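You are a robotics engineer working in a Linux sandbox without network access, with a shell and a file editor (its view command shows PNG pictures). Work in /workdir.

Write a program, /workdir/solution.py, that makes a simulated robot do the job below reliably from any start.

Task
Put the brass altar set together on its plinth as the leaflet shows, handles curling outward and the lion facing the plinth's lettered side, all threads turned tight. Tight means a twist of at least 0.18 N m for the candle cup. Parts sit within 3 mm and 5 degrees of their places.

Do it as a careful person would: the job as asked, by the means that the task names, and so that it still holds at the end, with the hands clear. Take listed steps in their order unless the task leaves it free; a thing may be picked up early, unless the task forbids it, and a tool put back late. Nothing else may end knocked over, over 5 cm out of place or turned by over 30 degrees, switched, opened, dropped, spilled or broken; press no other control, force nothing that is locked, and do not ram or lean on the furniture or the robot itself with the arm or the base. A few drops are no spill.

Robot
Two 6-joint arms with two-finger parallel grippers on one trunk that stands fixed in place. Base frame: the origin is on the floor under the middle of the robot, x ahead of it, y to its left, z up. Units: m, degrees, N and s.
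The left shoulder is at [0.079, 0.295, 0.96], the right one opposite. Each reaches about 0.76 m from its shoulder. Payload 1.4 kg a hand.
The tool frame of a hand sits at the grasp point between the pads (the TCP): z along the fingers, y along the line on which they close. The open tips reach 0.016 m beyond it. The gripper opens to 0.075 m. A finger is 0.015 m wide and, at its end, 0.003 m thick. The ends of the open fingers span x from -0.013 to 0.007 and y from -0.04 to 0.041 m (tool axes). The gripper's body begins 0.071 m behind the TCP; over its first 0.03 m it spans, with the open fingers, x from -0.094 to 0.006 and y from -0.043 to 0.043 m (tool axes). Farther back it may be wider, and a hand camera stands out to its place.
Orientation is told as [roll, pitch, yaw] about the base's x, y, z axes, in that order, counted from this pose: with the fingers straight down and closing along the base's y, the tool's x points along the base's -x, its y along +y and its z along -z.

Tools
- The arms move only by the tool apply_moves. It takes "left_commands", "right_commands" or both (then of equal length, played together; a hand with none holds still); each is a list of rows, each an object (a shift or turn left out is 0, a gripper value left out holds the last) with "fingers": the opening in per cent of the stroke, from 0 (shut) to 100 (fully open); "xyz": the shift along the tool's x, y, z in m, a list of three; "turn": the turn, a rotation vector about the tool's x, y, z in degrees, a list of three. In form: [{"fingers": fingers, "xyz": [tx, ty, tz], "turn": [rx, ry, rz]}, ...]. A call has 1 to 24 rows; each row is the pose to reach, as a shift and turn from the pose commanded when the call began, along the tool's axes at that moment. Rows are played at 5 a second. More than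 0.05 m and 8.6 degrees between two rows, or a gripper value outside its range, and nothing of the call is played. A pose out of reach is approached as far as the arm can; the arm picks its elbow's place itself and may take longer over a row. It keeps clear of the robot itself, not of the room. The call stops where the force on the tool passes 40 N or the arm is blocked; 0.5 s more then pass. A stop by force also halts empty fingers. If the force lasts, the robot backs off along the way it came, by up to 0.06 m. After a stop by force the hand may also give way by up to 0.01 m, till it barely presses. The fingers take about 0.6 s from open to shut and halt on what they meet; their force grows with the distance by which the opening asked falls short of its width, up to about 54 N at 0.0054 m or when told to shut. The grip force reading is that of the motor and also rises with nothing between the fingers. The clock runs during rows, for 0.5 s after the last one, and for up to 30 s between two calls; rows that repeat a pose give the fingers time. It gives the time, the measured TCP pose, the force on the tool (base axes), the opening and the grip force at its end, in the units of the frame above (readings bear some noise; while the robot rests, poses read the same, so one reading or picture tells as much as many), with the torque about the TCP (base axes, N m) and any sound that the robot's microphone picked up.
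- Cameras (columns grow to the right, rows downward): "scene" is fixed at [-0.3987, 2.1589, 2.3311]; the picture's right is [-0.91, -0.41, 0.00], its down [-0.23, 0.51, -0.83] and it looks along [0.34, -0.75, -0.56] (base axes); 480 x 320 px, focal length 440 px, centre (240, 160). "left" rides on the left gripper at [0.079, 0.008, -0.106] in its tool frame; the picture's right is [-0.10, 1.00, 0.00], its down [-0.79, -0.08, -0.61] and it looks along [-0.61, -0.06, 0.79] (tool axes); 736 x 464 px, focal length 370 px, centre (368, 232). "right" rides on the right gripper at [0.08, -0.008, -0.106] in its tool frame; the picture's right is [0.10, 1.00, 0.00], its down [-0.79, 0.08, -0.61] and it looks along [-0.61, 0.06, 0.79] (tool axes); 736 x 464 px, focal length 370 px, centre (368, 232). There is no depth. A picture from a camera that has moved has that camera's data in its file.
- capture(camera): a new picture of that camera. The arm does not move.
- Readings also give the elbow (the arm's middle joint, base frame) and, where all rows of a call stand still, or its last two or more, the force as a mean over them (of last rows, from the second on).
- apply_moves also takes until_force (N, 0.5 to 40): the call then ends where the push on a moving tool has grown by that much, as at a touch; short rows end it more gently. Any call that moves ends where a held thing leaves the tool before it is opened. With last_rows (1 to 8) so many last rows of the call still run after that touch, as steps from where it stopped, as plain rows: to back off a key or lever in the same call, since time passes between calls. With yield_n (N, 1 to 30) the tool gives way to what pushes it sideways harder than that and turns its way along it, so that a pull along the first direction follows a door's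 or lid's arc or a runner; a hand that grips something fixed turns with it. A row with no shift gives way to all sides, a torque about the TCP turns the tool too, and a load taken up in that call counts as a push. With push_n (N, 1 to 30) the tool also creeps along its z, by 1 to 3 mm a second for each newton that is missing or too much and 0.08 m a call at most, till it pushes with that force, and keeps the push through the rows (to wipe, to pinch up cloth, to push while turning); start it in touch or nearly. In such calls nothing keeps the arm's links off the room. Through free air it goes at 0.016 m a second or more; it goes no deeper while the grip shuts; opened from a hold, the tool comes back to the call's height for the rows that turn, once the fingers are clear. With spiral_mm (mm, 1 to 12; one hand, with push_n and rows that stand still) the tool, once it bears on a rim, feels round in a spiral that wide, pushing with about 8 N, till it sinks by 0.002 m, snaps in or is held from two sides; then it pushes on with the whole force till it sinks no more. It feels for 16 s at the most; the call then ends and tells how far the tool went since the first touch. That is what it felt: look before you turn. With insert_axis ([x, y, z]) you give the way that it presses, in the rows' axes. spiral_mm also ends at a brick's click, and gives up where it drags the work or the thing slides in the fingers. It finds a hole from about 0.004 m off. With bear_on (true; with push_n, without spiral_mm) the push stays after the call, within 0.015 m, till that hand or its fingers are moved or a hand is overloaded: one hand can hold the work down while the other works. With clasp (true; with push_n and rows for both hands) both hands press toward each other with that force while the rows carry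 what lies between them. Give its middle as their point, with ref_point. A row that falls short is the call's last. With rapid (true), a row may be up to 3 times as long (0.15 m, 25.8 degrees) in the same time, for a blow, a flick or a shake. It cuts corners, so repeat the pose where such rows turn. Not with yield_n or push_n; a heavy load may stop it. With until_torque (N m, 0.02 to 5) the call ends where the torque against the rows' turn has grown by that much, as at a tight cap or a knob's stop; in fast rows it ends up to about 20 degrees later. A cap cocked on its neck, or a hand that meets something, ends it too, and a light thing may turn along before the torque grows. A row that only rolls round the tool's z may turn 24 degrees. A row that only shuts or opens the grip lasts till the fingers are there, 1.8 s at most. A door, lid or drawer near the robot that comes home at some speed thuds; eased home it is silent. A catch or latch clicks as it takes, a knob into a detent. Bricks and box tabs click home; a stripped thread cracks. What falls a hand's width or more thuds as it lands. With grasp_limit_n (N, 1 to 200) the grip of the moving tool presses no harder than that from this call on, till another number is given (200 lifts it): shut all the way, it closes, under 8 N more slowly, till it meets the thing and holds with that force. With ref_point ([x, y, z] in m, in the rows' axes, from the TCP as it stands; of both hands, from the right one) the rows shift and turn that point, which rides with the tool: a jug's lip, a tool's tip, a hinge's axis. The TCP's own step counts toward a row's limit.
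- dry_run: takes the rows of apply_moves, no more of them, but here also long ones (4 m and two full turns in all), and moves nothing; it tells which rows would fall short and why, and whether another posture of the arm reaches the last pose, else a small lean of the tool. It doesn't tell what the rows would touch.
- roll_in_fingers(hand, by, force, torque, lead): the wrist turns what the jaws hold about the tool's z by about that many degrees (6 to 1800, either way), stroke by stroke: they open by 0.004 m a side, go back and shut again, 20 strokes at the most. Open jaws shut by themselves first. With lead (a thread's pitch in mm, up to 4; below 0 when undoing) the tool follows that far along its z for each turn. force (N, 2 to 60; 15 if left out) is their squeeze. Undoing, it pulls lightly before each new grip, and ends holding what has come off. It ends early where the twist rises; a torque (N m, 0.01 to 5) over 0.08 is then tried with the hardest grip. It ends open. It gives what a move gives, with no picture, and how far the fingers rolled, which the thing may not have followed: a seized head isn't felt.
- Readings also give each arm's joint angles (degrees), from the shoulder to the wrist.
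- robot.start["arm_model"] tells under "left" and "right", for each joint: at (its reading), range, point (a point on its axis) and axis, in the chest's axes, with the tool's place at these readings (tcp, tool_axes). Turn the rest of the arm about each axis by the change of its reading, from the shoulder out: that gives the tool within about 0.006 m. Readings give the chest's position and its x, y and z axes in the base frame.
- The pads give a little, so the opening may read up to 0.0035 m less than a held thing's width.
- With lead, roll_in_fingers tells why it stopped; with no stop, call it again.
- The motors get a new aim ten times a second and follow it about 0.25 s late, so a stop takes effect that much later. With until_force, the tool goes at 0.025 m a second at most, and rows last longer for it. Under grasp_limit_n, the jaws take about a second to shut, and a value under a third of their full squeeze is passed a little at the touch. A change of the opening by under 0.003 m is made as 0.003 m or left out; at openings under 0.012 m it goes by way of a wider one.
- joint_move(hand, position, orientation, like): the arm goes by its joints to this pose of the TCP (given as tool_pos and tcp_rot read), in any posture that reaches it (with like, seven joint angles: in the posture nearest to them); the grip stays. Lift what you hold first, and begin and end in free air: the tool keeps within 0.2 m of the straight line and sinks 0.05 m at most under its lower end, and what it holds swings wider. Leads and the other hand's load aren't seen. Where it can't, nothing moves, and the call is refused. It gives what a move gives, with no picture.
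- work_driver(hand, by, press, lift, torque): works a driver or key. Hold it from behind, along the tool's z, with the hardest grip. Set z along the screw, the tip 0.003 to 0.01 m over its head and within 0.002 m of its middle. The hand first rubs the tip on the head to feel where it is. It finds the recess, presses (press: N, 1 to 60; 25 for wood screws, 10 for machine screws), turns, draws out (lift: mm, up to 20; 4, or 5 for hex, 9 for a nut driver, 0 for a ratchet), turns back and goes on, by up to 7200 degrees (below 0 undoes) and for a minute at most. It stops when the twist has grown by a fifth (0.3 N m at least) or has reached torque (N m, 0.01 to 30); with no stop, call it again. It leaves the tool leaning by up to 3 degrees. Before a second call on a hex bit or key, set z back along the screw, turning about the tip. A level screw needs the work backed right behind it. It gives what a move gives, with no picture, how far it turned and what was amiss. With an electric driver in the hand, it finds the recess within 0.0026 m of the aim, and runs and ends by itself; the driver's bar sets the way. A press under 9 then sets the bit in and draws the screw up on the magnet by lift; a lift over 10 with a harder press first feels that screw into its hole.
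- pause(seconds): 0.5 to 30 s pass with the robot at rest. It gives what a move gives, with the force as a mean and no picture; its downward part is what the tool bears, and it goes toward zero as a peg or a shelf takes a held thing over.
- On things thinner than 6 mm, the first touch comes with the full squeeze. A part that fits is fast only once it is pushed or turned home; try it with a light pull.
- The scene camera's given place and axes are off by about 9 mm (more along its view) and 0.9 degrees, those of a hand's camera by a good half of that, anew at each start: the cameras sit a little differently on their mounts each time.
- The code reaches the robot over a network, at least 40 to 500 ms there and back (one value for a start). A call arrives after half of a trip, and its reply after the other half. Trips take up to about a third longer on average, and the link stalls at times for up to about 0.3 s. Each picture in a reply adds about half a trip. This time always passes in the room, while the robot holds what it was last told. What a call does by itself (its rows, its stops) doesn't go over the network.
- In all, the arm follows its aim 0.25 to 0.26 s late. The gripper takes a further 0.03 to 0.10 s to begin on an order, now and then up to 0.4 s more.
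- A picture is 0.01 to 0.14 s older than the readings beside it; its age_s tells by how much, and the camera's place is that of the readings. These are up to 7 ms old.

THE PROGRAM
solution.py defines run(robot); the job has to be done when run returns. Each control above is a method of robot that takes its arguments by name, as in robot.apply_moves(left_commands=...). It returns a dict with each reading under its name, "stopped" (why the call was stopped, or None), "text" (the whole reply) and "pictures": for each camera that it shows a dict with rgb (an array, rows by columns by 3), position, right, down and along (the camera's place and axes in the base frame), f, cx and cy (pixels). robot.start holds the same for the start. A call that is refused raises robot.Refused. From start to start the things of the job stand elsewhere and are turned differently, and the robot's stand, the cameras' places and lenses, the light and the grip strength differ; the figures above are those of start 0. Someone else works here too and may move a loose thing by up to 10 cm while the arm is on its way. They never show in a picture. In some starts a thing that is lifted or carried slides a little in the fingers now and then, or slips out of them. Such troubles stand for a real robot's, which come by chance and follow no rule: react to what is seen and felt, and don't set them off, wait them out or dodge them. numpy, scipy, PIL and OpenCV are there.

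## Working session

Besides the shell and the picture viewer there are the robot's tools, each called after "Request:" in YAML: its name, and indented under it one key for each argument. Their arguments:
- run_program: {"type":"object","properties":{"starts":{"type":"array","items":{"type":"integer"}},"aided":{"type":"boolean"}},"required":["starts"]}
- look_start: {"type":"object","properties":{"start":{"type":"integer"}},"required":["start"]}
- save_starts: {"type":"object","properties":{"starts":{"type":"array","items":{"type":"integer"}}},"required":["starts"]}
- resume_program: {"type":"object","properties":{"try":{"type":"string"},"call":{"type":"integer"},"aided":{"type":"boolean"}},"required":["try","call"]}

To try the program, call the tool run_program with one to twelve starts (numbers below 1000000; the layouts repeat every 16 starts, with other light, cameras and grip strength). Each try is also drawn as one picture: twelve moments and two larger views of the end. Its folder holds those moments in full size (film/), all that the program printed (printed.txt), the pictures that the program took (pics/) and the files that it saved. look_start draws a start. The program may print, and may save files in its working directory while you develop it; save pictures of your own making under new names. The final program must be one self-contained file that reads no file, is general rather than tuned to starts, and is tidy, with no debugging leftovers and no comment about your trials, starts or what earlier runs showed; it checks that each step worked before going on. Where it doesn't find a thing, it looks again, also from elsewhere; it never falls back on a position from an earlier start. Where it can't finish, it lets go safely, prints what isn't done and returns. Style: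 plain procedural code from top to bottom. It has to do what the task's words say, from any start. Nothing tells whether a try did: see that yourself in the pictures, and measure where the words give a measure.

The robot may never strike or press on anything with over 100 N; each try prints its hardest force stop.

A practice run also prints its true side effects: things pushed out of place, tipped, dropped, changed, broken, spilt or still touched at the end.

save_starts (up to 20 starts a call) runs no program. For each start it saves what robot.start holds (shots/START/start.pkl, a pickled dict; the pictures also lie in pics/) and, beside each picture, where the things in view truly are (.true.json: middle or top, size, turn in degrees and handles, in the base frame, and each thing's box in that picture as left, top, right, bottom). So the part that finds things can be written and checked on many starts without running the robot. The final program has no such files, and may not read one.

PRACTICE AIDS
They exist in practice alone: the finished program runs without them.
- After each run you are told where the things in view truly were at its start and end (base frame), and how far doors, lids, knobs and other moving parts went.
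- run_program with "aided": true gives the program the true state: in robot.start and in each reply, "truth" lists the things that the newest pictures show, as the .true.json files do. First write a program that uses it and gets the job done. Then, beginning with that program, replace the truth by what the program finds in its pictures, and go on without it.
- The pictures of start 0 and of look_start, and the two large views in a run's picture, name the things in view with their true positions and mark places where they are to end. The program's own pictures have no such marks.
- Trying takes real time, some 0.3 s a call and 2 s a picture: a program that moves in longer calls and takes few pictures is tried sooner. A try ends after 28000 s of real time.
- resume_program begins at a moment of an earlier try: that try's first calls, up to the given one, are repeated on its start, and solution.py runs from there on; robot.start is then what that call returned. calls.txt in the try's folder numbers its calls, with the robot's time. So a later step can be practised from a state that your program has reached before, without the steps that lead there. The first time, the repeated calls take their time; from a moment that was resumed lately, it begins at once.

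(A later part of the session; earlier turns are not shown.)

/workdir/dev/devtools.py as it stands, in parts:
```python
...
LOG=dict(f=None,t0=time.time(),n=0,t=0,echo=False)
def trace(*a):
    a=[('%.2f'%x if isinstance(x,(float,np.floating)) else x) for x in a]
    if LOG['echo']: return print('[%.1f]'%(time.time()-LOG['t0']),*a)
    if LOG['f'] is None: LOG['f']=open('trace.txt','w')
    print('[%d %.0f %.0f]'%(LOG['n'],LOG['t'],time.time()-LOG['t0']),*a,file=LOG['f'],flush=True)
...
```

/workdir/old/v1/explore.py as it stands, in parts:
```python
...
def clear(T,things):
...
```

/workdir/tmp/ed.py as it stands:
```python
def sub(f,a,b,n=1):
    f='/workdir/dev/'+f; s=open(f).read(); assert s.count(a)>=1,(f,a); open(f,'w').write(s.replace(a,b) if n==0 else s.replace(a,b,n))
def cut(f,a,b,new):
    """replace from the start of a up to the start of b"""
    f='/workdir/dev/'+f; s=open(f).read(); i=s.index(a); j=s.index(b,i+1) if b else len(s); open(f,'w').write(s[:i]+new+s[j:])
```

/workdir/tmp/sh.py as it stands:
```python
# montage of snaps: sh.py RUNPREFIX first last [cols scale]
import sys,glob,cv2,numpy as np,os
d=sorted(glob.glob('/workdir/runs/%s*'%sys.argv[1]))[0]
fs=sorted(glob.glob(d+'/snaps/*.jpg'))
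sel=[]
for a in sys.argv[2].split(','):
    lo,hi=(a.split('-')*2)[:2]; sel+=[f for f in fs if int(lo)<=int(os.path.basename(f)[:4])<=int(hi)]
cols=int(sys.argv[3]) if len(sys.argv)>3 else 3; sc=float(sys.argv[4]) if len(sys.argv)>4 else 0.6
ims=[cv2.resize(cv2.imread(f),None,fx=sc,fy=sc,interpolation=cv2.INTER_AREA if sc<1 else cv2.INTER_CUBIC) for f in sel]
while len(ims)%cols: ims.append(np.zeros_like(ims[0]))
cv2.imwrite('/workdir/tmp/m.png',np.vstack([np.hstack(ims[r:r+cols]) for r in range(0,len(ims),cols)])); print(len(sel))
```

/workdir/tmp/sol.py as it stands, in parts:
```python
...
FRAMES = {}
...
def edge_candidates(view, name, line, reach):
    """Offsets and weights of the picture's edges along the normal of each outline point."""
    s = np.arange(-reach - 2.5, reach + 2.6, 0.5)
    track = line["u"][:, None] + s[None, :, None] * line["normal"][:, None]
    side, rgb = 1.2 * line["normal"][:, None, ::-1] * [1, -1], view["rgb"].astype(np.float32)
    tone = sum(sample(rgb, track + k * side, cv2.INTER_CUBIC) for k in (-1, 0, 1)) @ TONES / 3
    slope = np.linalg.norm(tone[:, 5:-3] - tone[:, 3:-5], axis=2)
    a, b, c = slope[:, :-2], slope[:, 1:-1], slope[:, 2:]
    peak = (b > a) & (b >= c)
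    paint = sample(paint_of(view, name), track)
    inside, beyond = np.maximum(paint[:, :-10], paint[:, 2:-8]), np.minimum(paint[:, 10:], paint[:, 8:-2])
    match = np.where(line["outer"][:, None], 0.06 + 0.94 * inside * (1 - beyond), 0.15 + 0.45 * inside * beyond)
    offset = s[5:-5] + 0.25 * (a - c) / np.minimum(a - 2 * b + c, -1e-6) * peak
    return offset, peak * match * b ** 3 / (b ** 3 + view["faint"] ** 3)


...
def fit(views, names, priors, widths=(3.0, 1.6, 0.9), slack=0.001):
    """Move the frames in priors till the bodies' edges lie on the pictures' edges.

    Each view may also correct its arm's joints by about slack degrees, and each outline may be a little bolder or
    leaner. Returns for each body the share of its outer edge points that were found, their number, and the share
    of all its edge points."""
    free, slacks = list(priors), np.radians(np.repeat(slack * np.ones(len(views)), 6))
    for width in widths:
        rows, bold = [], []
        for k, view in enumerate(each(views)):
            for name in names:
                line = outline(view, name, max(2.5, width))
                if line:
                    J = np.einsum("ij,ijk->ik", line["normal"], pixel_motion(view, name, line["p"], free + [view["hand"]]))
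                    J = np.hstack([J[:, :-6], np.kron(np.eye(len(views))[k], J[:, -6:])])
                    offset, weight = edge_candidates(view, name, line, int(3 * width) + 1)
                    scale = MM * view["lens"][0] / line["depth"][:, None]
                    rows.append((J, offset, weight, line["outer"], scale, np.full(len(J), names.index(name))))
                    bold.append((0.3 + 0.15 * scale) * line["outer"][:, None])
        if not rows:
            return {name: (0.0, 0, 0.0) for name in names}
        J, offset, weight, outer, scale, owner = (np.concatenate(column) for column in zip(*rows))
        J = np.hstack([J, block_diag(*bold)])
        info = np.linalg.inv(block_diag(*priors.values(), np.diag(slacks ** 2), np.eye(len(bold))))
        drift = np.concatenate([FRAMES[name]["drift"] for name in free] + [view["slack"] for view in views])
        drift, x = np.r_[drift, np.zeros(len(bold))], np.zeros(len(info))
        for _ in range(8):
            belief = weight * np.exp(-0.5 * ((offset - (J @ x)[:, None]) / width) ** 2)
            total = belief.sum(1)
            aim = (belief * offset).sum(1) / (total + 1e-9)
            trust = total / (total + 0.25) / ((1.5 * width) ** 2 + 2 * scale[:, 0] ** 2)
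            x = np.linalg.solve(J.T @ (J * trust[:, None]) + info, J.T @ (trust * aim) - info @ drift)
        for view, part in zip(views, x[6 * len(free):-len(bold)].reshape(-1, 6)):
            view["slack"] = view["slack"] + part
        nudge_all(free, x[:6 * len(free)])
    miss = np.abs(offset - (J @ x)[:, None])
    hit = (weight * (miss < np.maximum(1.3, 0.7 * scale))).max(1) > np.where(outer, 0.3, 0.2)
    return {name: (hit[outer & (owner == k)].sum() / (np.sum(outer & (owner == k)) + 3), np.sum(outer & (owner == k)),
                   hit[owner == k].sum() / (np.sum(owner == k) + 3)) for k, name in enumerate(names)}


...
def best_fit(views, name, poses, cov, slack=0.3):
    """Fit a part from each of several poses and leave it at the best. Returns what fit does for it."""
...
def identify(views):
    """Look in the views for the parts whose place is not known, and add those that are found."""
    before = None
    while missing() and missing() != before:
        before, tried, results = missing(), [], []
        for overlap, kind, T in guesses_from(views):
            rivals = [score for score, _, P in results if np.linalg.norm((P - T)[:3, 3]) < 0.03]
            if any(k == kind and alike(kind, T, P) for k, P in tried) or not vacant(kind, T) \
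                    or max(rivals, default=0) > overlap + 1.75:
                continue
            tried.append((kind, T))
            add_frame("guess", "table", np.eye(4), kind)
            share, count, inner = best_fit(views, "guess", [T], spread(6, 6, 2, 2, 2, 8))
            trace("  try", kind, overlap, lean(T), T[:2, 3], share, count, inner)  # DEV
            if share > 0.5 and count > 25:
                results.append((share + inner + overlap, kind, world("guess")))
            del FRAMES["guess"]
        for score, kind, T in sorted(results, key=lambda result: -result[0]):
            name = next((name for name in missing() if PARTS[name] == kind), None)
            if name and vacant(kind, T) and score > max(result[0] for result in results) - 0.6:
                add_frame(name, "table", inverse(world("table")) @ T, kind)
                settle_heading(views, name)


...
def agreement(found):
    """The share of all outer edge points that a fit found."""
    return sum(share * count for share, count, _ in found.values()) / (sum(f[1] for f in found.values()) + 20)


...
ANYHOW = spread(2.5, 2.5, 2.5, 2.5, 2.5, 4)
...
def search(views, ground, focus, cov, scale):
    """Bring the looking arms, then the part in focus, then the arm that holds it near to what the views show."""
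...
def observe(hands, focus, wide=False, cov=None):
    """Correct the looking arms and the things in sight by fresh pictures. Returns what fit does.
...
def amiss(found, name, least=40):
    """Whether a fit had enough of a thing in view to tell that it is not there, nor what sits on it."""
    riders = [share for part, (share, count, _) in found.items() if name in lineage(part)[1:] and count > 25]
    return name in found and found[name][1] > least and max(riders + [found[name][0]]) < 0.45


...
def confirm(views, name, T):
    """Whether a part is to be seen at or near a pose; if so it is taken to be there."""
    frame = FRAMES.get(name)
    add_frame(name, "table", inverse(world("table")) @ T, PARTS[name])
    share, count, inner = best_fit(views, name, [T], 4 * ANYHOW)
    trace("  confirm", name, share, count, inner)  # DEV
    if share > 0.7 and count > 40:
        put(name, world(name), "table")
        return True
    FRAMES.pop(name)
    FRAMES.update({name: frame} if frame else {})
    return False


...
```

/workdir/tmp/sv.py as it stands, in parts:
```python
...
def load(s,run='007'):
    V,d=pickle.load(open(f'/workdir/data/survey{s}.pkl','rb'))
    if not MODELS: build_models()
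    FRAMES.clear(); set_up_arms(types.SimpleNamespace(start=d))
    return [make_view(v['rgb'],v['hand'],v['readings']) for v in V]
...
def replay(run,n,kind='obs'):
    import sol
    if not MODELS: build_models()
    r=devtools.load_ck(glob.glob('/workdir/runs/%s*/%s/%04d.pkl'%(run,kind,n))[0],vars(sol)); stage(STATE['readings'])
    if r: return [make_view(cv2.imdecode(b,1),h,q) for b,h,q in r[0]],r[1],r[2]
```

```bash
cd /workdir && grep -v -e '  lock' -e '  try' -e CK -e watch -e sight runs/030_start19/trace.txt | sed -n '/PLACED censer/,$p' | awk '/lower/{n++; if (n%4) next} {print}' | cut -c1-190 | head -50; grep -E "MOVE|SETB|PLACED|DRAW" runs/030_start19/trace.txt | head -8 | cut -c1-150
```

```text
[100 166 366] PLACED censer [0.57 0.26]
[100 166 367] MOVE ash cup left place 0.18 58.00 35.13 35.00
[104 179 377]   see [1.66 1.65] ash cup 0.98/162 plinth 0.95/85 rings 0.89/61 [ 0.06  0.14 -0.08  0.06  0.    0.25] [-0.77  0.37  0.1  -0.03  0.07 -0.01]
[106 182 379]   see [1.66] ash cup 0.98/183 plinth 0.91/98 rings 0.91/50 [-0.    0.16 -0.14  0.03 -0.03  0.19] [-0.95  0.7   0.15 -0.09  0.05 -0.1 ]
[109 185 382] grasp error [-0.42 -0.47 -0.2   0.2  -0.17 -0.01]
[110 187 383] closed 56.70 58.00 59.80
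[112 188 386]   see [1.58 1.58] ash cup 0.95/186 plinth 0.78/98 rings 0.84/47 [-0.09  0.14 -0.06  0.15  0.03  0.19] [-0.83  0.01 -0.3   0.05  0.21  0.01]
[113 191 389] stopped stopped in row 4 (left hand): the held thing left the tool; the comman
[143 227 436] review 12 censer 0.83/1119 ash cup 0.01/321 handle 1 0.93/386 handle 2 0.97/461 lid 0.93/361 candlestick 1 0.94/817 candlestick 2 0.93/881 drip pan 1 0.96/517 drip pan 2 0.96/3
[143 227 436]   confirm ash cup 0.00 315 0.00
[143 227 436] forget ash cup
[143 227 436]   confirm ash cup 0.89 220 0.61
[143 227 437] MOVE ash cup left place 0.21 58.00 35.21 34.58
[147 248 454]   see [1.38 1.39] censer 0.81/214 handle 1 0.78/15 ash cup 0.82/69 plinth 0.97/109 rings 0.82/30 [ 0.18 -0.03  0.04  0.23  0.15 -0.19] [-1.7   0.84 -0.3  -0.14  0.29  0.01]
[149 250 457]   see [1.27] censer 0.81/223 handle 1 0.55/8 candle cup 1 0.81/13 ash cup 0.65/86 plinth 0.93/164 rings 0.71/60 [ 0.27  0.1  -0.05  0.24  0.29 -0.14] [-1.78  0.93 -0.4  -0.15  
[152 254 460] grasp error [-0.01 -0.89  0.25  0.03 -0.16  0.05]
[153 256 462] closed 56.20 58.00 60.00
[155 258 467]   see [0.93 0.95 0.94 0.89] censer 0.15/259 candle cup 1 0.85/17 ash cup 0.66/93 plinth 0.90/194 rings 0.35/104 [-0.07  0.35  0.19 -0.12 -0.02 -0.27] [-1.16 -0.93 -0.28 -1.15 -
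[160 270 486]   see [0.78 0.8  0.79 0.81] censer 0.02/336 handle 1 0.00/36 handle 2 0.89/51 candle cup 1 0.95/95 ash cup 0.38/235 plinth 0.94/262 rings 0.86/71 [-0.01  0.31  0.02  0.21 -0.14
[162 270 496]   see [0.81 0.77 0.77 0.78] censer 0.02/336 handle 1 0.00/35 handle 2 0.93/52 candle cup 1 0.95/94 ash cup 0.39/242 plinth 0.91/259 rings 0.90/65 [-0.11  0.41  0.07  0.08 -0.33
[169 294 520]   lower [12.45 -5.72 53.88] 5.34 3.10 [-0.6, 0.9, 11.9]
[174 299 526]   lower [ 7.95 -2.94 47.51] 3.15 2.28 [0.3, 2.1, 24.3]
[178 303 531]   lower [ 6.19 -1.6  41.1 ] 4.19 1.75 [-0.3, 3.1, 27.9]
[183 308 538]   lower [ 4.48 -1.9  38.71] 2.89 1.13 [1.8, 4.4, 35.3]
[186 311 542] stopped stopped in row 1 (left hand): the force on the tool passed its limit a
[188 313 545]   lower [11.44 -7.75 50.42] 2.66 3.41 [3.8, 1.2, 9.1]
[192 317 550]   lower [ 6.32 -7.06 48.93] 6.00 2.32 [5.6, 1.0, 13.8]
[197 322 557]   lower [ 4.14 -4.24 44.01] 5.04 1.60 [3.7, 1.6, 22.1]
[201 326 562]   lower [ 3.31 -1.81 37.91] 3.97 1.33 [3.3, -2.0, 25.2]
[206 331 568]   lower [ 0.94 -0.74 37.16] 1.53 0.80 [5.5, -1.7, 25.6]
[210 335 573]   lower [ 1.65 -2.05 36.18] 3.35 0.80 [6.5, -2.2, 29.3]
[214 339 578]   lower [ 1.65 -2.11 34.64] 3.36 1.01 [3.3, 4.6, 33.4]
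[217 342 583] stopped stopped in row 1 (left hand): the force on the tool passed its limit a
[219 344 585]   lower [ 5.78 -6.39 50.19] 2.50 2.67 [3.9, 0.3, 6.5]
[223 348 590]   lower [ 4.59 -5.66 48.36] 5.96 1.97 [3.6, -2.7, 10.8]
[228 353 597]   lower [ 2.86 -2.29 43.9 ] 4.42 1.30 [2.0, 0.5, 17.9]
[232 357 602]   lower [ 3.42 -1.88 39.27] 3.79 1.45 [0.2, -1.0, 21.6]
[236 360 607]   lower [ 3.44 -1.62 36.  ] 3.37 1.23 [0.4, -0.8, 25.1]
[241 366 613]   lower [ 0.06 -0.14 35.73] 2.45 1.04 [1.4, 0.4, 27.4]
[245 369 618]   lower [ 2.12 -1.8  34.69] 3.49 1.01 [1.8, -2.0, 28.4]
[249 373 623]   lower [ 3.07 -1.7  33.57] 3.40 1.10 [0.8, -3.0, 30.9]
[254 378 628]   lower [-0.91 -0.9  34.22] 0.00 1.18 [4.9, -1.6, 26.4]
[258 382 632]   lower [-0.82 -0.96 33.26] 3.07 0.82 [4.4, -0.3, 32.1]
[260 384 634] stopped stopped in row 1 (left hand): the arm was blocked; the commanded pose 
[263 387 638]   lower [ 3.05 -5.18 48.79] 4.06 2.18 [2.0, 0.0, 6.6]
[267 391 643]   lower [ 2.57 -4.55 46.8 ] 6.18 1.91 [2.7, -1.2, 11.4]
[272 396 649]   lower [ 2.05 -2.06 43.07] 3.59 0.93 [0.5, -1.0, 15.9]
[276 400 654]   lower [ 2.29 -3.58 40.03] 5.64 1.44 [0.0, 0.4, 18.7]
[280 404 658]   lower [ 2.21 -0.63 34.16] 2.19 0.92 [-2.8, -0.6, 22.8]
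[283 410 666] stopped stopped in row 15 (left hand): the held thing left the tool; the comma
[28 38 221] MOVE candle cup 2 left table 1.10 29.50 39.49 40.00
[59 112 294] MOVE censer left place 0.04 57.00 39.80 40.00
[100 166 366] PLACED censer [0.57 0.26]
[100 166 367] MOVE ash cup left place 0.18 58.00 35.13 35.00
[113 191 389] SETBACK the left arm was stopped on its way: stopped in row 4 (left hand): the held thing left the tool; the commanded pose is now the m
[143 227 437] MOVE ash cup left place 0.21 58.00 35.21 34.58
[163 270 502] SETBACK the ash cup is not where it should be
[171 296 522] SETBACK the ash cup met something on its way down
```

```bash
cd /workdir && python3 tmp/sh.py 030_start19 112-163 3 0.58; awk '$1>=152 && $1<=168' runs/030_start19/calls.log | cut -c1-170; ls runs/030_start19/film
```

```text
8
152 left 1 [-1.5, 0.9, -0.2] [0.0, 0.0, -0.02] [16.9, 25.6, 0.0, 103.5, 16.1, 82.6, -14.8] 0.0744 
153 left 1 [-2.5, 0.4, 1.0] [0.04, -0.07, -0.06] [16.9, 25.7, 0.0, 103.3, 16.2, 82.5, -14.4] 0.0562 
154 left 4 [-0.4, -0.8, -6.2] [0.05, -0.05, -0.02] [17.0, 24.3, 0.0, 100.6, 22.8, 82.6, -14.4] 0.0562 
156 left 9 [-1.0, 0.6, -4.6] [0.02, 0.07, 0.02] [16.2, 24.4, 0.0, 88.5, 36.1, 80.9, -15.1] 0.0562 
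157 right 1 [-0.6, -0.3, 0.4] [-0.01, 0.02, -0.01] [-48.0, 1.4, 0.0, 95.6, 80.5, 89.4, -31.2] 0.0749 
158 right 24 [-2.0, -1.3, 0.6] [-0.04, 0.07, -0.02] [40.1, 22.3, 0.0, 119.5, -19.8, 72.5, -107.3] 0.0749 
164 right 1 [-0.4, 0.4, -1.1] [0.0, -0.03, 0.02] [36.3, 21.7, 0.0, 118.7, -16.2, 72.9, -104.5] 0.0749 
165 right 24 [-0.1, 0.0, -1.8] [-0.01, -0.01, 0.02] [-51.8, 0.8, 0.0, 94.9, 84.6, 89.6, -29.4] 0.0749 
166 left 18 [-3.2, 5.0, 8.2] [0.09, -0.04, 0.03] [57.9, 50.2, 0.0, 67.9, 30.0, 104.6, 19.3] 0.0562 
167 left 1 [-2.0, 0.6, 13.0] [0.04, -0.1, 0.0] [58.0, 50.0, 0.0, 68.3, 29.7, 104.6, 19.4] 0.0562 
168 left 1 [-2.3, 4.3, 12.8] [0.23, -0.25, -0.02] [58.0, 50.2, 0.0, 68.1, 29.9, 104.5, 19.5] 0.0562 
00_0s.png
01_22s.png
02_72s.png
03_97s.png
04_115s.png
05_137s.png
06_163s.png
07_196s.png
08_243s.png
09_302s.png
10_355s.png
11_410s.png
```

View /workdir/tmp/m.png

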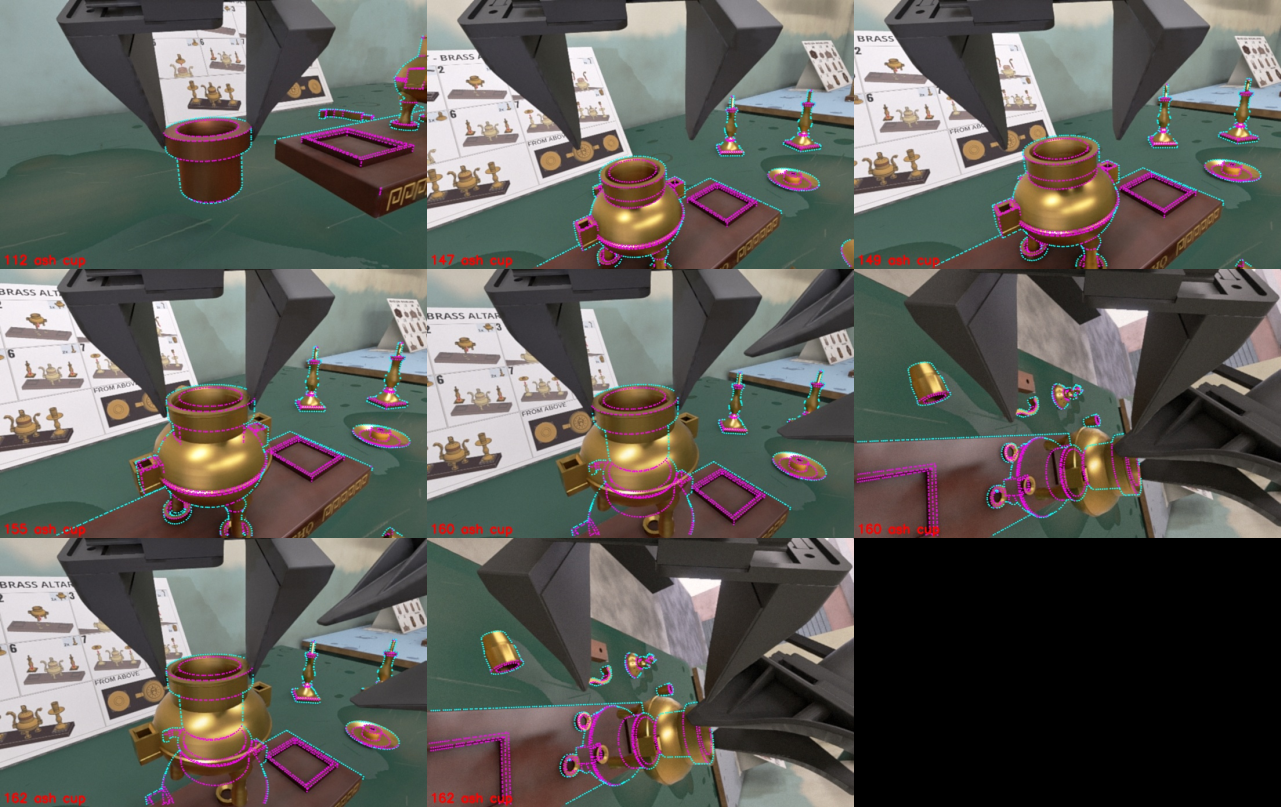

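```bash
cd /workdir && sed -n '/^\[795 /,$p' runs/030_start22/trace.txt | grep -E "MOVE|SETB|PLACED|SCREW|seated|stroke|twist|stopped" | cut -c1-130 | awk '/stroke/{n++; if (n%3) next} {print}' | head -60; grep -B6 -A3 "did not close" runs/030_start24/trace.txt | cut -c1-200
```

```text
[795 1466 2343] seated? [ 0.83 -3.11  6.96] 0.41
[813 1486 2386] seated? [-1.03 -0.03  1.  ] 0.43
[817 1491 2396] PLACED candle cup 1 [1.81 0.46]
[817 1491 2396] SCREW right 140 80.00 9
[844 1547 2483]   stroke 2 0.04 [-3.6, -4.4, 1.7]
[860 1586 2556]   stroke 5 0.06 [-3.3, -4.3, -0.2]
[876 1624 2648]   stroke 8 0.02 [-3.0, -4.1, 1.0]
[885 1647 2702] stopped stopped in row 14 (right hand): the torque grew by the amount asked; t
[886 1648 2706]   twist 2 0.10 0.04
[887 1649 2709]   twist 4 0.31 0.04
[888 1650 2713]   twist 6 0.39 0.04
[889 1651 2716]   twist 8 0.27 0.04
[890 1652 2720]   twist 10 0.36 0.04
[891 1653 2723]   twist 12 0.33 0.04
[892 1654 2727]   twist 14 0.31 0.04
[893 1655 2731]   twist 16 0.29 0.04
[894 1656 2735]   twist 18 0.23 0.04
[895 1657 2738]   twist 20 0.12 0.04
[901 1667 2753] stopped stopped in row 2 (right hand): the torque grew by the amount asked; th
[902 1668 2755]   twist 2 0.13 0.04
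[903 1669 2759]   twist 4 0.17 0.04
[904 1670 2762]   twist 6 0.59 0.04
[904 1670 2762]   stroke 11 0.02 [5.4, 3.1, 0.4]
[910 1676 2771] SCREWED candle cup 1 True 3.24
[910 1676 2771] SETBACK the candle cup 1 is not yet down and tight
[910 1676 2771] SCREW right 140 80.00 9
[923 1694 2797] stopped stopped in row 3 (right hand): the torque grew by the amount asked; th
[924 1695 2801]   twist 2 -0.05 0.04
[925 1696 2805]   twist 4 0.08 0.04
[926 1697 2809]   twist 6 0.50 0.04
[932 1704 2819] SCREWED candle cup 1 True 0.29
[932 1704 2820] MOVE candle cup 2 left place 0.52 29.50 53.80 24.61
[966 1764 2922] seated? [-0.85 -0.18  0.  ] 0.67
[971 1770 2936] PLACED candle cup 2 [3.43 2.48]
[971 1770 2936] SETBACK the candle cup 2 does not sit well
[971 1770 2936] MOVE candle cup 2 left place 0.00 29.50 32.57 34.82
[1009 1830 3035] seated? [-0.91 -0.89 -0.93] 0.27
[1014 1836 3048] PLACED candle cup 2 [2.04 0.34]
[1014 1836 3048] SCREW left 156 40.00 8
[1036 1881 3115]   stroke 1 0.05 [-3.6, -1.6, -0.8]
[1051 1919 3185]   stroke 4 0.04 [-3.9, -0.6, -0.2]
[1064 1956 3247]   stroke 7 0.04 [-0.1, 0.2, -1.9]
[1073 1980 3285] stopped stopped in row 12 (left hand): the torque grew by the amount asked; th
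[1074 1981 3287]   twist 2 0.02 0.04
[1075 1982 3289]   twist 4 0.12 0.04
[1076 1983 3292]   twist 6 0.36 0.04
[1077 1984 3294]   twist 8 0.46 0.04
[1083 1991 3300] SCREWED candle cup 2 True 0.33
[310 438 740] CK candlestick 1
[310 438 741] MOVE candlestick 1 right place 0.51 15.60 30.23 30.00
[315 458 757]   see [1.66 1.65] candlestick 2 0.97/217 drip pan 2 0.94/50 candlestick 1 0.94/137 [ 0.04  0.22  0.03 -0.16  0.04  0.05] [-0.19 -0.32  0.04 -0.08  0.27 -0.29]
[317 460 760]   see [1.64] candlestick 2 0.91/177 drip pan 2 0.93/37 candlestick 1 0.96/139 [ 0.03  0.22  0.04 -0.17  0.06  0.06] [-0.21 -0.16  0.05 -0.1   0.29 -0.23]
[321 464 762] grasp error [-0.24 -0.83 -0.17  0.22 -0.03 -0.25]
[322 465 763] closed 21.60 15.60 58.10
[325 468 766] SETBACK the fingers did not close on the candlestick 1
[325 468 766] CK candlestick 1
[325 468 767] MOVE candlestick 1 right place 0.53 25.00 40.03 40.00
[329 477 775]   see [1.43 1.43] candlestick 2 0.80/258 candlestick 1 0.84/300 [ 0.09 -0.03  0.1   0.03  0.15 -0.08] [ 0.6  -0.15 -0.04  0.08  0.18  0.05]
```

```bash
cd /workdir && grep -n -E "share, count|for share|\(share" dev/p[4-9]*.py | cut -c1-190; python3 - <<'E'
import sys; sys.path.insert(0,'tmp')
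from ed import *
sub('p4_vision.py','''    """Offsets and weights of the picture's edges along the normal of each outline point."""''','''    """The picture's edges along the normal of each outline point: offsets, strengths, and how their colours suit."""''')
sub('p4_vision.py','''    return offset, peak * match * b ** 3 / (b ** 3 + view["faint"] ** 3)''','''    return offset, peak * b ** 3 / (b ** 3 + view["faint"] ** 3), match''')
sub('p4_vision.py','''                    offset, weight = edge_candidates(view, name, line, int(3 * width) + 1)
''','''                    edges = edge_candidates(view, name, line, int(3 * width) + 1)
''')
sub('p4_vision.py','''rows.append((J, offset, weight, line["outer"], scale,''','''rows.append((J, *edges, line["outer"], scale,''')
sub('p4_vision.py','''            return {name: (0.0, 0, 0.0) for name in names}
        J, offset, weight, outer, scale, owner = (np.concatenate(column) for column in zip(*rows))
        J = np.hstack([J, block_diag(*bold)])
''','''            return {name: (0.0, 0, 0.0, 0.0) for name in names}
        J, offset, strength, match, outer, scale, owner = (np.concatenate(column) for column in zip(*rows))
        J, weight = np.hstack([J, block_diag(*bold)]), strength * match
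''')
cut('p4_vision.py','    miss = np.abs(offset - (J @ x)[:, None])','@@@END','') if False else None
s=open('dev/p4_vision.py').read()
i=s.index('    miss = np.abs(offset - (J @ x)[:, None])')
s=s[:i]+'''    close = np.abs(offset - (J @ x)[:, None]) < np.maximum(1.3, 0.7 * scale)
    hit, edged = (weight * close).max(1) > np.where(outer, 0.3, 0.2), (strength * close).max(1) > 0.5

    def share(found, among):
        return found[among].sum() / (among.sum() + 3)
    return {name: (share(hit, outer & own), np.sum(outer & own), share(hit, own), share(edged, outer & own))
            for name, own in zip(names, owner == np.arange(len(names))[:, None])}
'''
s=s.replace('''Returns for each body the share of its outer edge points that were found, their number, and the share
    of all its edge points."""''','''Returns for each body the share of its outer edge points that were found, their number, the share of
    all its edge points, and the share of the outer ones that lie on an edge of whatever colours."""''')
open('dev/p4_vision.py','w').write(s)
sub('p6_scene.py','share, count, inner = best_fit(views, "guess"','share, count, inner, _ = best_fit(views, "guess"')
sub('p6_scene.py','sum(share * count for share, count, _ in found.values())','sum(f[0] * f[1] for f in found.values())')
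sub('p8_skills.py','for share, count, _ in found.values()','for share, count, _, _ in found.values()')
sub('p8_skills.py','for part, (share, count, _) in found.items()','for part, (share, count, _, _) in found.items()')
sub('p9_run.py','share, count, inner = best_fit(views, name, [T], 4 * ANYHOW)\n    trace("  confirm", name, share, count, inner)','share, count, _, edged = best_fit(views, name, [T], 4 * ANYHOW)\n    trace("  confirm", name, share, count, edged)')
E
cat > tmp/t32.py <<'E'
# edged share for focus on low-share observations
from sv import *
import sol,re
devtools.LOG['echo']=True; sol.trace=lambda *a:None
for run in sys.argv[1:]:
  for line in open(glob.glob('/workdir/runs/%s*/trace.txt'%run)[0]):
    if '  see' not in line: continue
    n=int(line[1:].split()[0]); 
    try: F,A,S,_,V,focus,w=pickle.load(open(glob.glob('/workdir/runs/%s*/obs/%04d.pkl'%(run,n))[0],'rb'))
    except Exception: continue
    m=re.search(focus+r' (\d\.\d\d)/(\d+)',line)
    if not m or float(m[1])>0.62: continue
    FRAMES.clear(); views,focus,(wide,cov)=replay(run,n); it=iter(views); sol.look=lambda h: next(it)
    f=observe([v['hand'] for v in views],focus,wide,cov)
    print(run,n,focus,np.array(f[focus]),'|',' '.join('%s %.2f %.2f'%(k,x[0],x[3]) for k,x in f.items() if x[1]>60 and x[0]<0.6 and k!=focus),flush=True)
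E
cd tmp; (timeout 550 python3 t32.py 030_start17 030_start19 029_start16 029_start31 > a.txt 2>&1 &) ; timeout 550 python3 t32.py 030_start22 030_start24 029_start34 029_start20 026_start21 026_start27 026_start28> b.txt 2>&1; sleep 20; cat a.txt b.txt | cut -c1-170
```

```text
dev/p6_scene.py:226:            share, count, inner = best_fit(views, "guess", [T], spread(6, 6, 2, 2, 2, 8))
dev/p6_scene.py:227:            trace("  try", kind, overlap, lean(T), T[:2, 3], share, count, inner)  # DEV
dev/p6_scene.py:229:                results.append((share + inner + overlap, kind, world("guess")))
dev/p6_scene.py:255:    return sum(share * count for share, count, _ in found.values()) / (sum(f[1] for f in found.values()) + 20)
dev/p6_scene.py:271:    view["slack"] = view["slack"] * (share > 0.5)
dev/p8_skills.py:45:        if len(results) > 1 and not any(share < 0.65 and count > 30 for share, count, _ in found.values()):
dev/p8_skills.py:56:    riders = [share for part, (share, count, _) in found.items() if name in lineage(part)[1:] and count > 25]
dev/p9_run.py:46:    share, count, inner = best_fit(views, name, [T], 4 * ANYHOW)
dev/p9_run.py:47:    trace("  confirm", name, share, count, inner)  # DEV
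030_start17 185 handle 1 [  0.62 183.     0.71   0.87] | 
030_start17 202 handle 1 [  0.62 141.     0.75   0.83] | censer 0.53 0.93
030_start17 229 handle 1 [  0.48 101.     0.59   0.78] | censer 0.45 0.92
030_start17 689 candle cup 1 [  0.5  105.     0.46   0.92] | lid 0.44 0.91
030_start17 691 candle cup 1 [  0.36 118.     0.44   0.98] | lid 0.52 0.84 drip pan 1 0.41 0.92
030_start17 692 candle cup 1 [  0.32 118.     0.41   0.98] | lid 0.47 0.85 drip pan 1 0.43 0.93
030_start17 724 candle cup 1 [  0.39 105.     0.38   0.82] | lid 0.42 0.88 drip pan 1 0.53 0.95
030_start17 725 candle cup 1 [  0.38 104.     0.4    0.84] | lid 0.43 0.87 drip pan 1 0.51 0.94
030_start17 748 candle cup 1 [  0.33 103.     0.34   0.91] | lid 0.41 0.86 drip pan 1 0.51 0.92
030_start17 749 candle cup 1 [  0.25 103.     0.28   0.95] | lid 0.53 0.91 drip pan 1 0.51 0.91
030_start17 780 candle cup 1 [  0.42 105.     0.41   0.92] | lid 0.55 0.85 drip pan 1 0.53 0.90
030_start17 781 candle cup 1 [  0.35 105.     0.38   0.85] | lid 0.50 0.88 drip pan 1 0.54 0.90
030_start17 808 candle cup 1 [  0.48 103.     0.46   0.93] | lid 0.50 0.84 drip pan 1 0.56 0.92
030_start17 810 candle cup 1 [  0.41 115.     0.47   0.97] | lid 0.48 0.83 drip pan 1 0.44 0.96
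030_start17 811 candle cup 1 [  0.42 115.     0.48   0.96] | lid 0.49 0.78 drip pan 1 0.41 0.94
030_start17 831 candle cup 1 [  0.4  106.     0.41   0.89] | lid 0.45 0.86 drip pan 1 0.42 0.91
030_start17 832 candle cup 1 [  0.35 105.     0.36   0.9 ] | lid 0.51 0.94 drip pan 1 0.41 0.92
030_start17 857 candle cup 1 [  0.47 106.     0.46   0.95] | lid 0.47 0.90 drip pan 1 0.55 0.95
030_start17 859 candle cup 1 [  0.43 116.     0.49   0.95] | lid 0.50 0.82 drip pan 1 0.43 0.90
030_start17 860 candle cup 1 [  0.44 115.     0.48   0.94] | drip pan 1 0.45 0.94
030_start17 884 candle cup 1 [  0.39 102.     0.4    0.92] | lid 0.48 0.86 drip pan 1 0.53 0.91
030_start17 885 candle cup 1 [  0.42 103.     0.41   0.9 ] | lid 0.51 0.89 drip pan 1 0.51 0.92
030_start17 940 candle cup 1 [  0.39 106.     0.38   0.86] | lid 0.50 0.89 drip pan 1 0.56 0.90
030_start17 941 candle cup 1 [  0.39 107.     0.39   0.86] | lid 0.55 0.89 drip pan 1 0.45 0.87
030_start19 160 ash cup [  0.38 235.     0.46   0.53] | censer 0.02 0.08
030_start19 162 ash cup [  0.39 242.     0.47   0.52] | censer 0.02 0.09
029_start16 284 censer [  0.27 264.     0.25   0.36] | 
029_start16 285 censer [  0.29 262.     0.27   0.35] | 
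029_start16 366 censer [  0.56 297.     0.75   0.83] | 
029_start16 374 censer [  0.51 317.     0.6    0.9 ] | 
029_start16 803 drip pan 2 [  0.   150.     0.01   0.02] | 
029_start16 804 drip pan 2 [  0.   152.     0.     0.03] | 
029_start16 921 candle cup 1 [  0.25 105.     0.31   0.5 ] | drip pan 1 0.00 0.38
029_start16 1045 candle cup 2 [ 0.58 97.    0.51  0.97] | 
029_start31 196 censer [  0.53 293.     0.58   0.76] | 
029_start31 202 censer [  0.62 346.     0.7    0.71] | 
029_start31 484 candlestick 2 [  0.6  269.     0.57   0.88] | 
030_start22 34 censer [  0.48 214.     0.59   0.62] | 
030_start22 36 censer [  0.43 246.     0.58   0.9 ] | 
030_start22 37 censer [  0.47 251.     0.61   0.93] | 
030_start22 44 censer [  0.51 247.     0.61   0.72] | 
030_start22 46 censer [  0.58 251.     0.65   0.89] | 
030_start22 60 censer [  0.61 201.     0.7    0.94] | 
030_start22 66 censer [  0.58 282.     0.69   0.81] | 
030_start22 74 censer [  0.55 331.     0.61   0.81] | 
030_start22 221 handle 2 [  0.1  131.     0.07   0.17] | 
030_start22 222 handle 2 [  0.11 130.     0.07   0.17] | 
030_start22 253 handle 2 [  0.5  120.     0.34   0.96] | 
030_start22 255 handle 2 [  0.48 119.     0.33   0.97] | 
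030_start22 590 candle cup 1 [  0.44 102.     0.54   0.85] | candle cup 2 0.56 0.86
030_start22 591 candle cup 1 [  0.41 102.     0.53   0.78] | candle cup 2 0.56 0.86
030_start22 622 candle cup 1 [  0.39 104.     0.5    0.78] | candle cup 2 0.57 0.86
030_start22 623 candle cup 1 [  0.4  107.     0.48   0.8 ] | candle cup 2 0.57 0.85
030_start22 654 candle cup 1 [ 0.42 94.    0.56  0.79] | candle cup 2 0.56 0.85
030_start22 655 candle cup 1 [ 0.41 94.    0.53  0.84] | candle cup 2 0.56 0.79
030_start22 686 candle cup 1 [  0.4  102.     0.5    0.79] | candle cup 2 0.57 0.83
030_start22 687 candle cup 1 [  0.43 100.     0.54   0.82] | candle cup 2 0.58 0.83
030_start22 714 candle cup 1 [ 0.41 97.    0.56  0.82] | candle cup 2 0.58 0.89
030_start22 715 candle cup 1 [  0.43 100.     0.52   0.82] | candle cup 2 0.58 0.83
030_start22 743 candle cup 1 [ 0.4  94.    0.54  0.8 ] | candle cup 2 0.59 0.82
030_start22 744 candle cup 1 [ 0.4  97.    0.51  0.8 ] | candle cup 2 0.57 0.82
030_start22 775 candle cup 1 [  0.6  144.     0.74   0.95] | plinth 0.59 0.86
030_start22 822 candle cup 1 [  0.59 110.     0.56   0.88] | 
030_start22 824 candle cup 1 [  0.47 117.     0.48   0.93] | drip pan 1 0.50 0.95
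030_start22 829 candle cup 1 [  0.58 111.     0.67   0.97] | drip pan 1 0.34 0.90
030_start22 836 candle cup 1 [  0.61 109.     0.7    0.97] | drip pan 1 0.39 0.94
030_start22 920 candle cup 1 [  0.58 102.     0.57   0.97] | drip pan 1 0.29 0.91
030_start22 932 candle cup 1 [ 0.62 91.    0.62  0.82] | drip pan 1 0.56 0.91
030_start22 936 candle cup 2 [  0.58 110.     0.68   0.76] | plinth 0.22 0.97
030_start22 938 candle cup 2 [  0.55 108.     0.7    0.72] | plinth 0.42 0.97
030_start22 944 candle cup 2 [  0.49 103.     0.67   0.85] | plinth 0.10 0.98
030_start22 1021 candle cup 2 [ 0.59 96.    0.67  0.97] | 
030_start24 654 candle cup 2 [  0.55 142.     0.54   0.95] | 
029_start34 137 handle 1 [ 0.62 96.    0.77  0.97] | 
029_start34 326 candlestick 2 [  0.54 210.     0.52   0.92] | censer 0.41 0.84 handle 1 0.35 0.96 lid 0.55 0.88
029_start34 333 candlestick 2 [  0.54 217.     0.53   0.86] | censer 0.33 0.84 lid 0.46 0.92 rings 0.58 0.95
029_start34 467 candle cup 1 [  0.51 163.     0.57   0.86] | 
029_start34 495 candle cup 1 [ 0.56 83.    0.77  0.97] | 
029_start34 512 candle cup 1 [ 0.42 47.    0.69  0.94] | plinth 0.56 0.95
029_start34 513 candle cup 1 [ 0.39 46.    0.72  0.92] | plinth 0.59 0.95
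029_start34 550 candle cup 1 [ 0.56 49.    0.71  0.9 ] | 
029_start20 877 candle cup 2 [0.18 8.   0.94 0.73] | 
026_start21 292 candlestick 1 [  0.6  295.     0.57   0.92] | candlestick 2 0.60 0.95
026_start21 294 candlestick 1 [  0.58 352.     0.56   0.95] | candlestick 2 0.57 0.91
026_start27 32 censer [  0.51 262.     0.66   0.75] | 
026_start27 34 censer [  0.42 301.     0.62   0.82] | 
026_start27 35 censer [  0.41 301.     0.63   0.77] | 
026_start27 68 censer [  0.58 332.     0.6    0.87] | 
```

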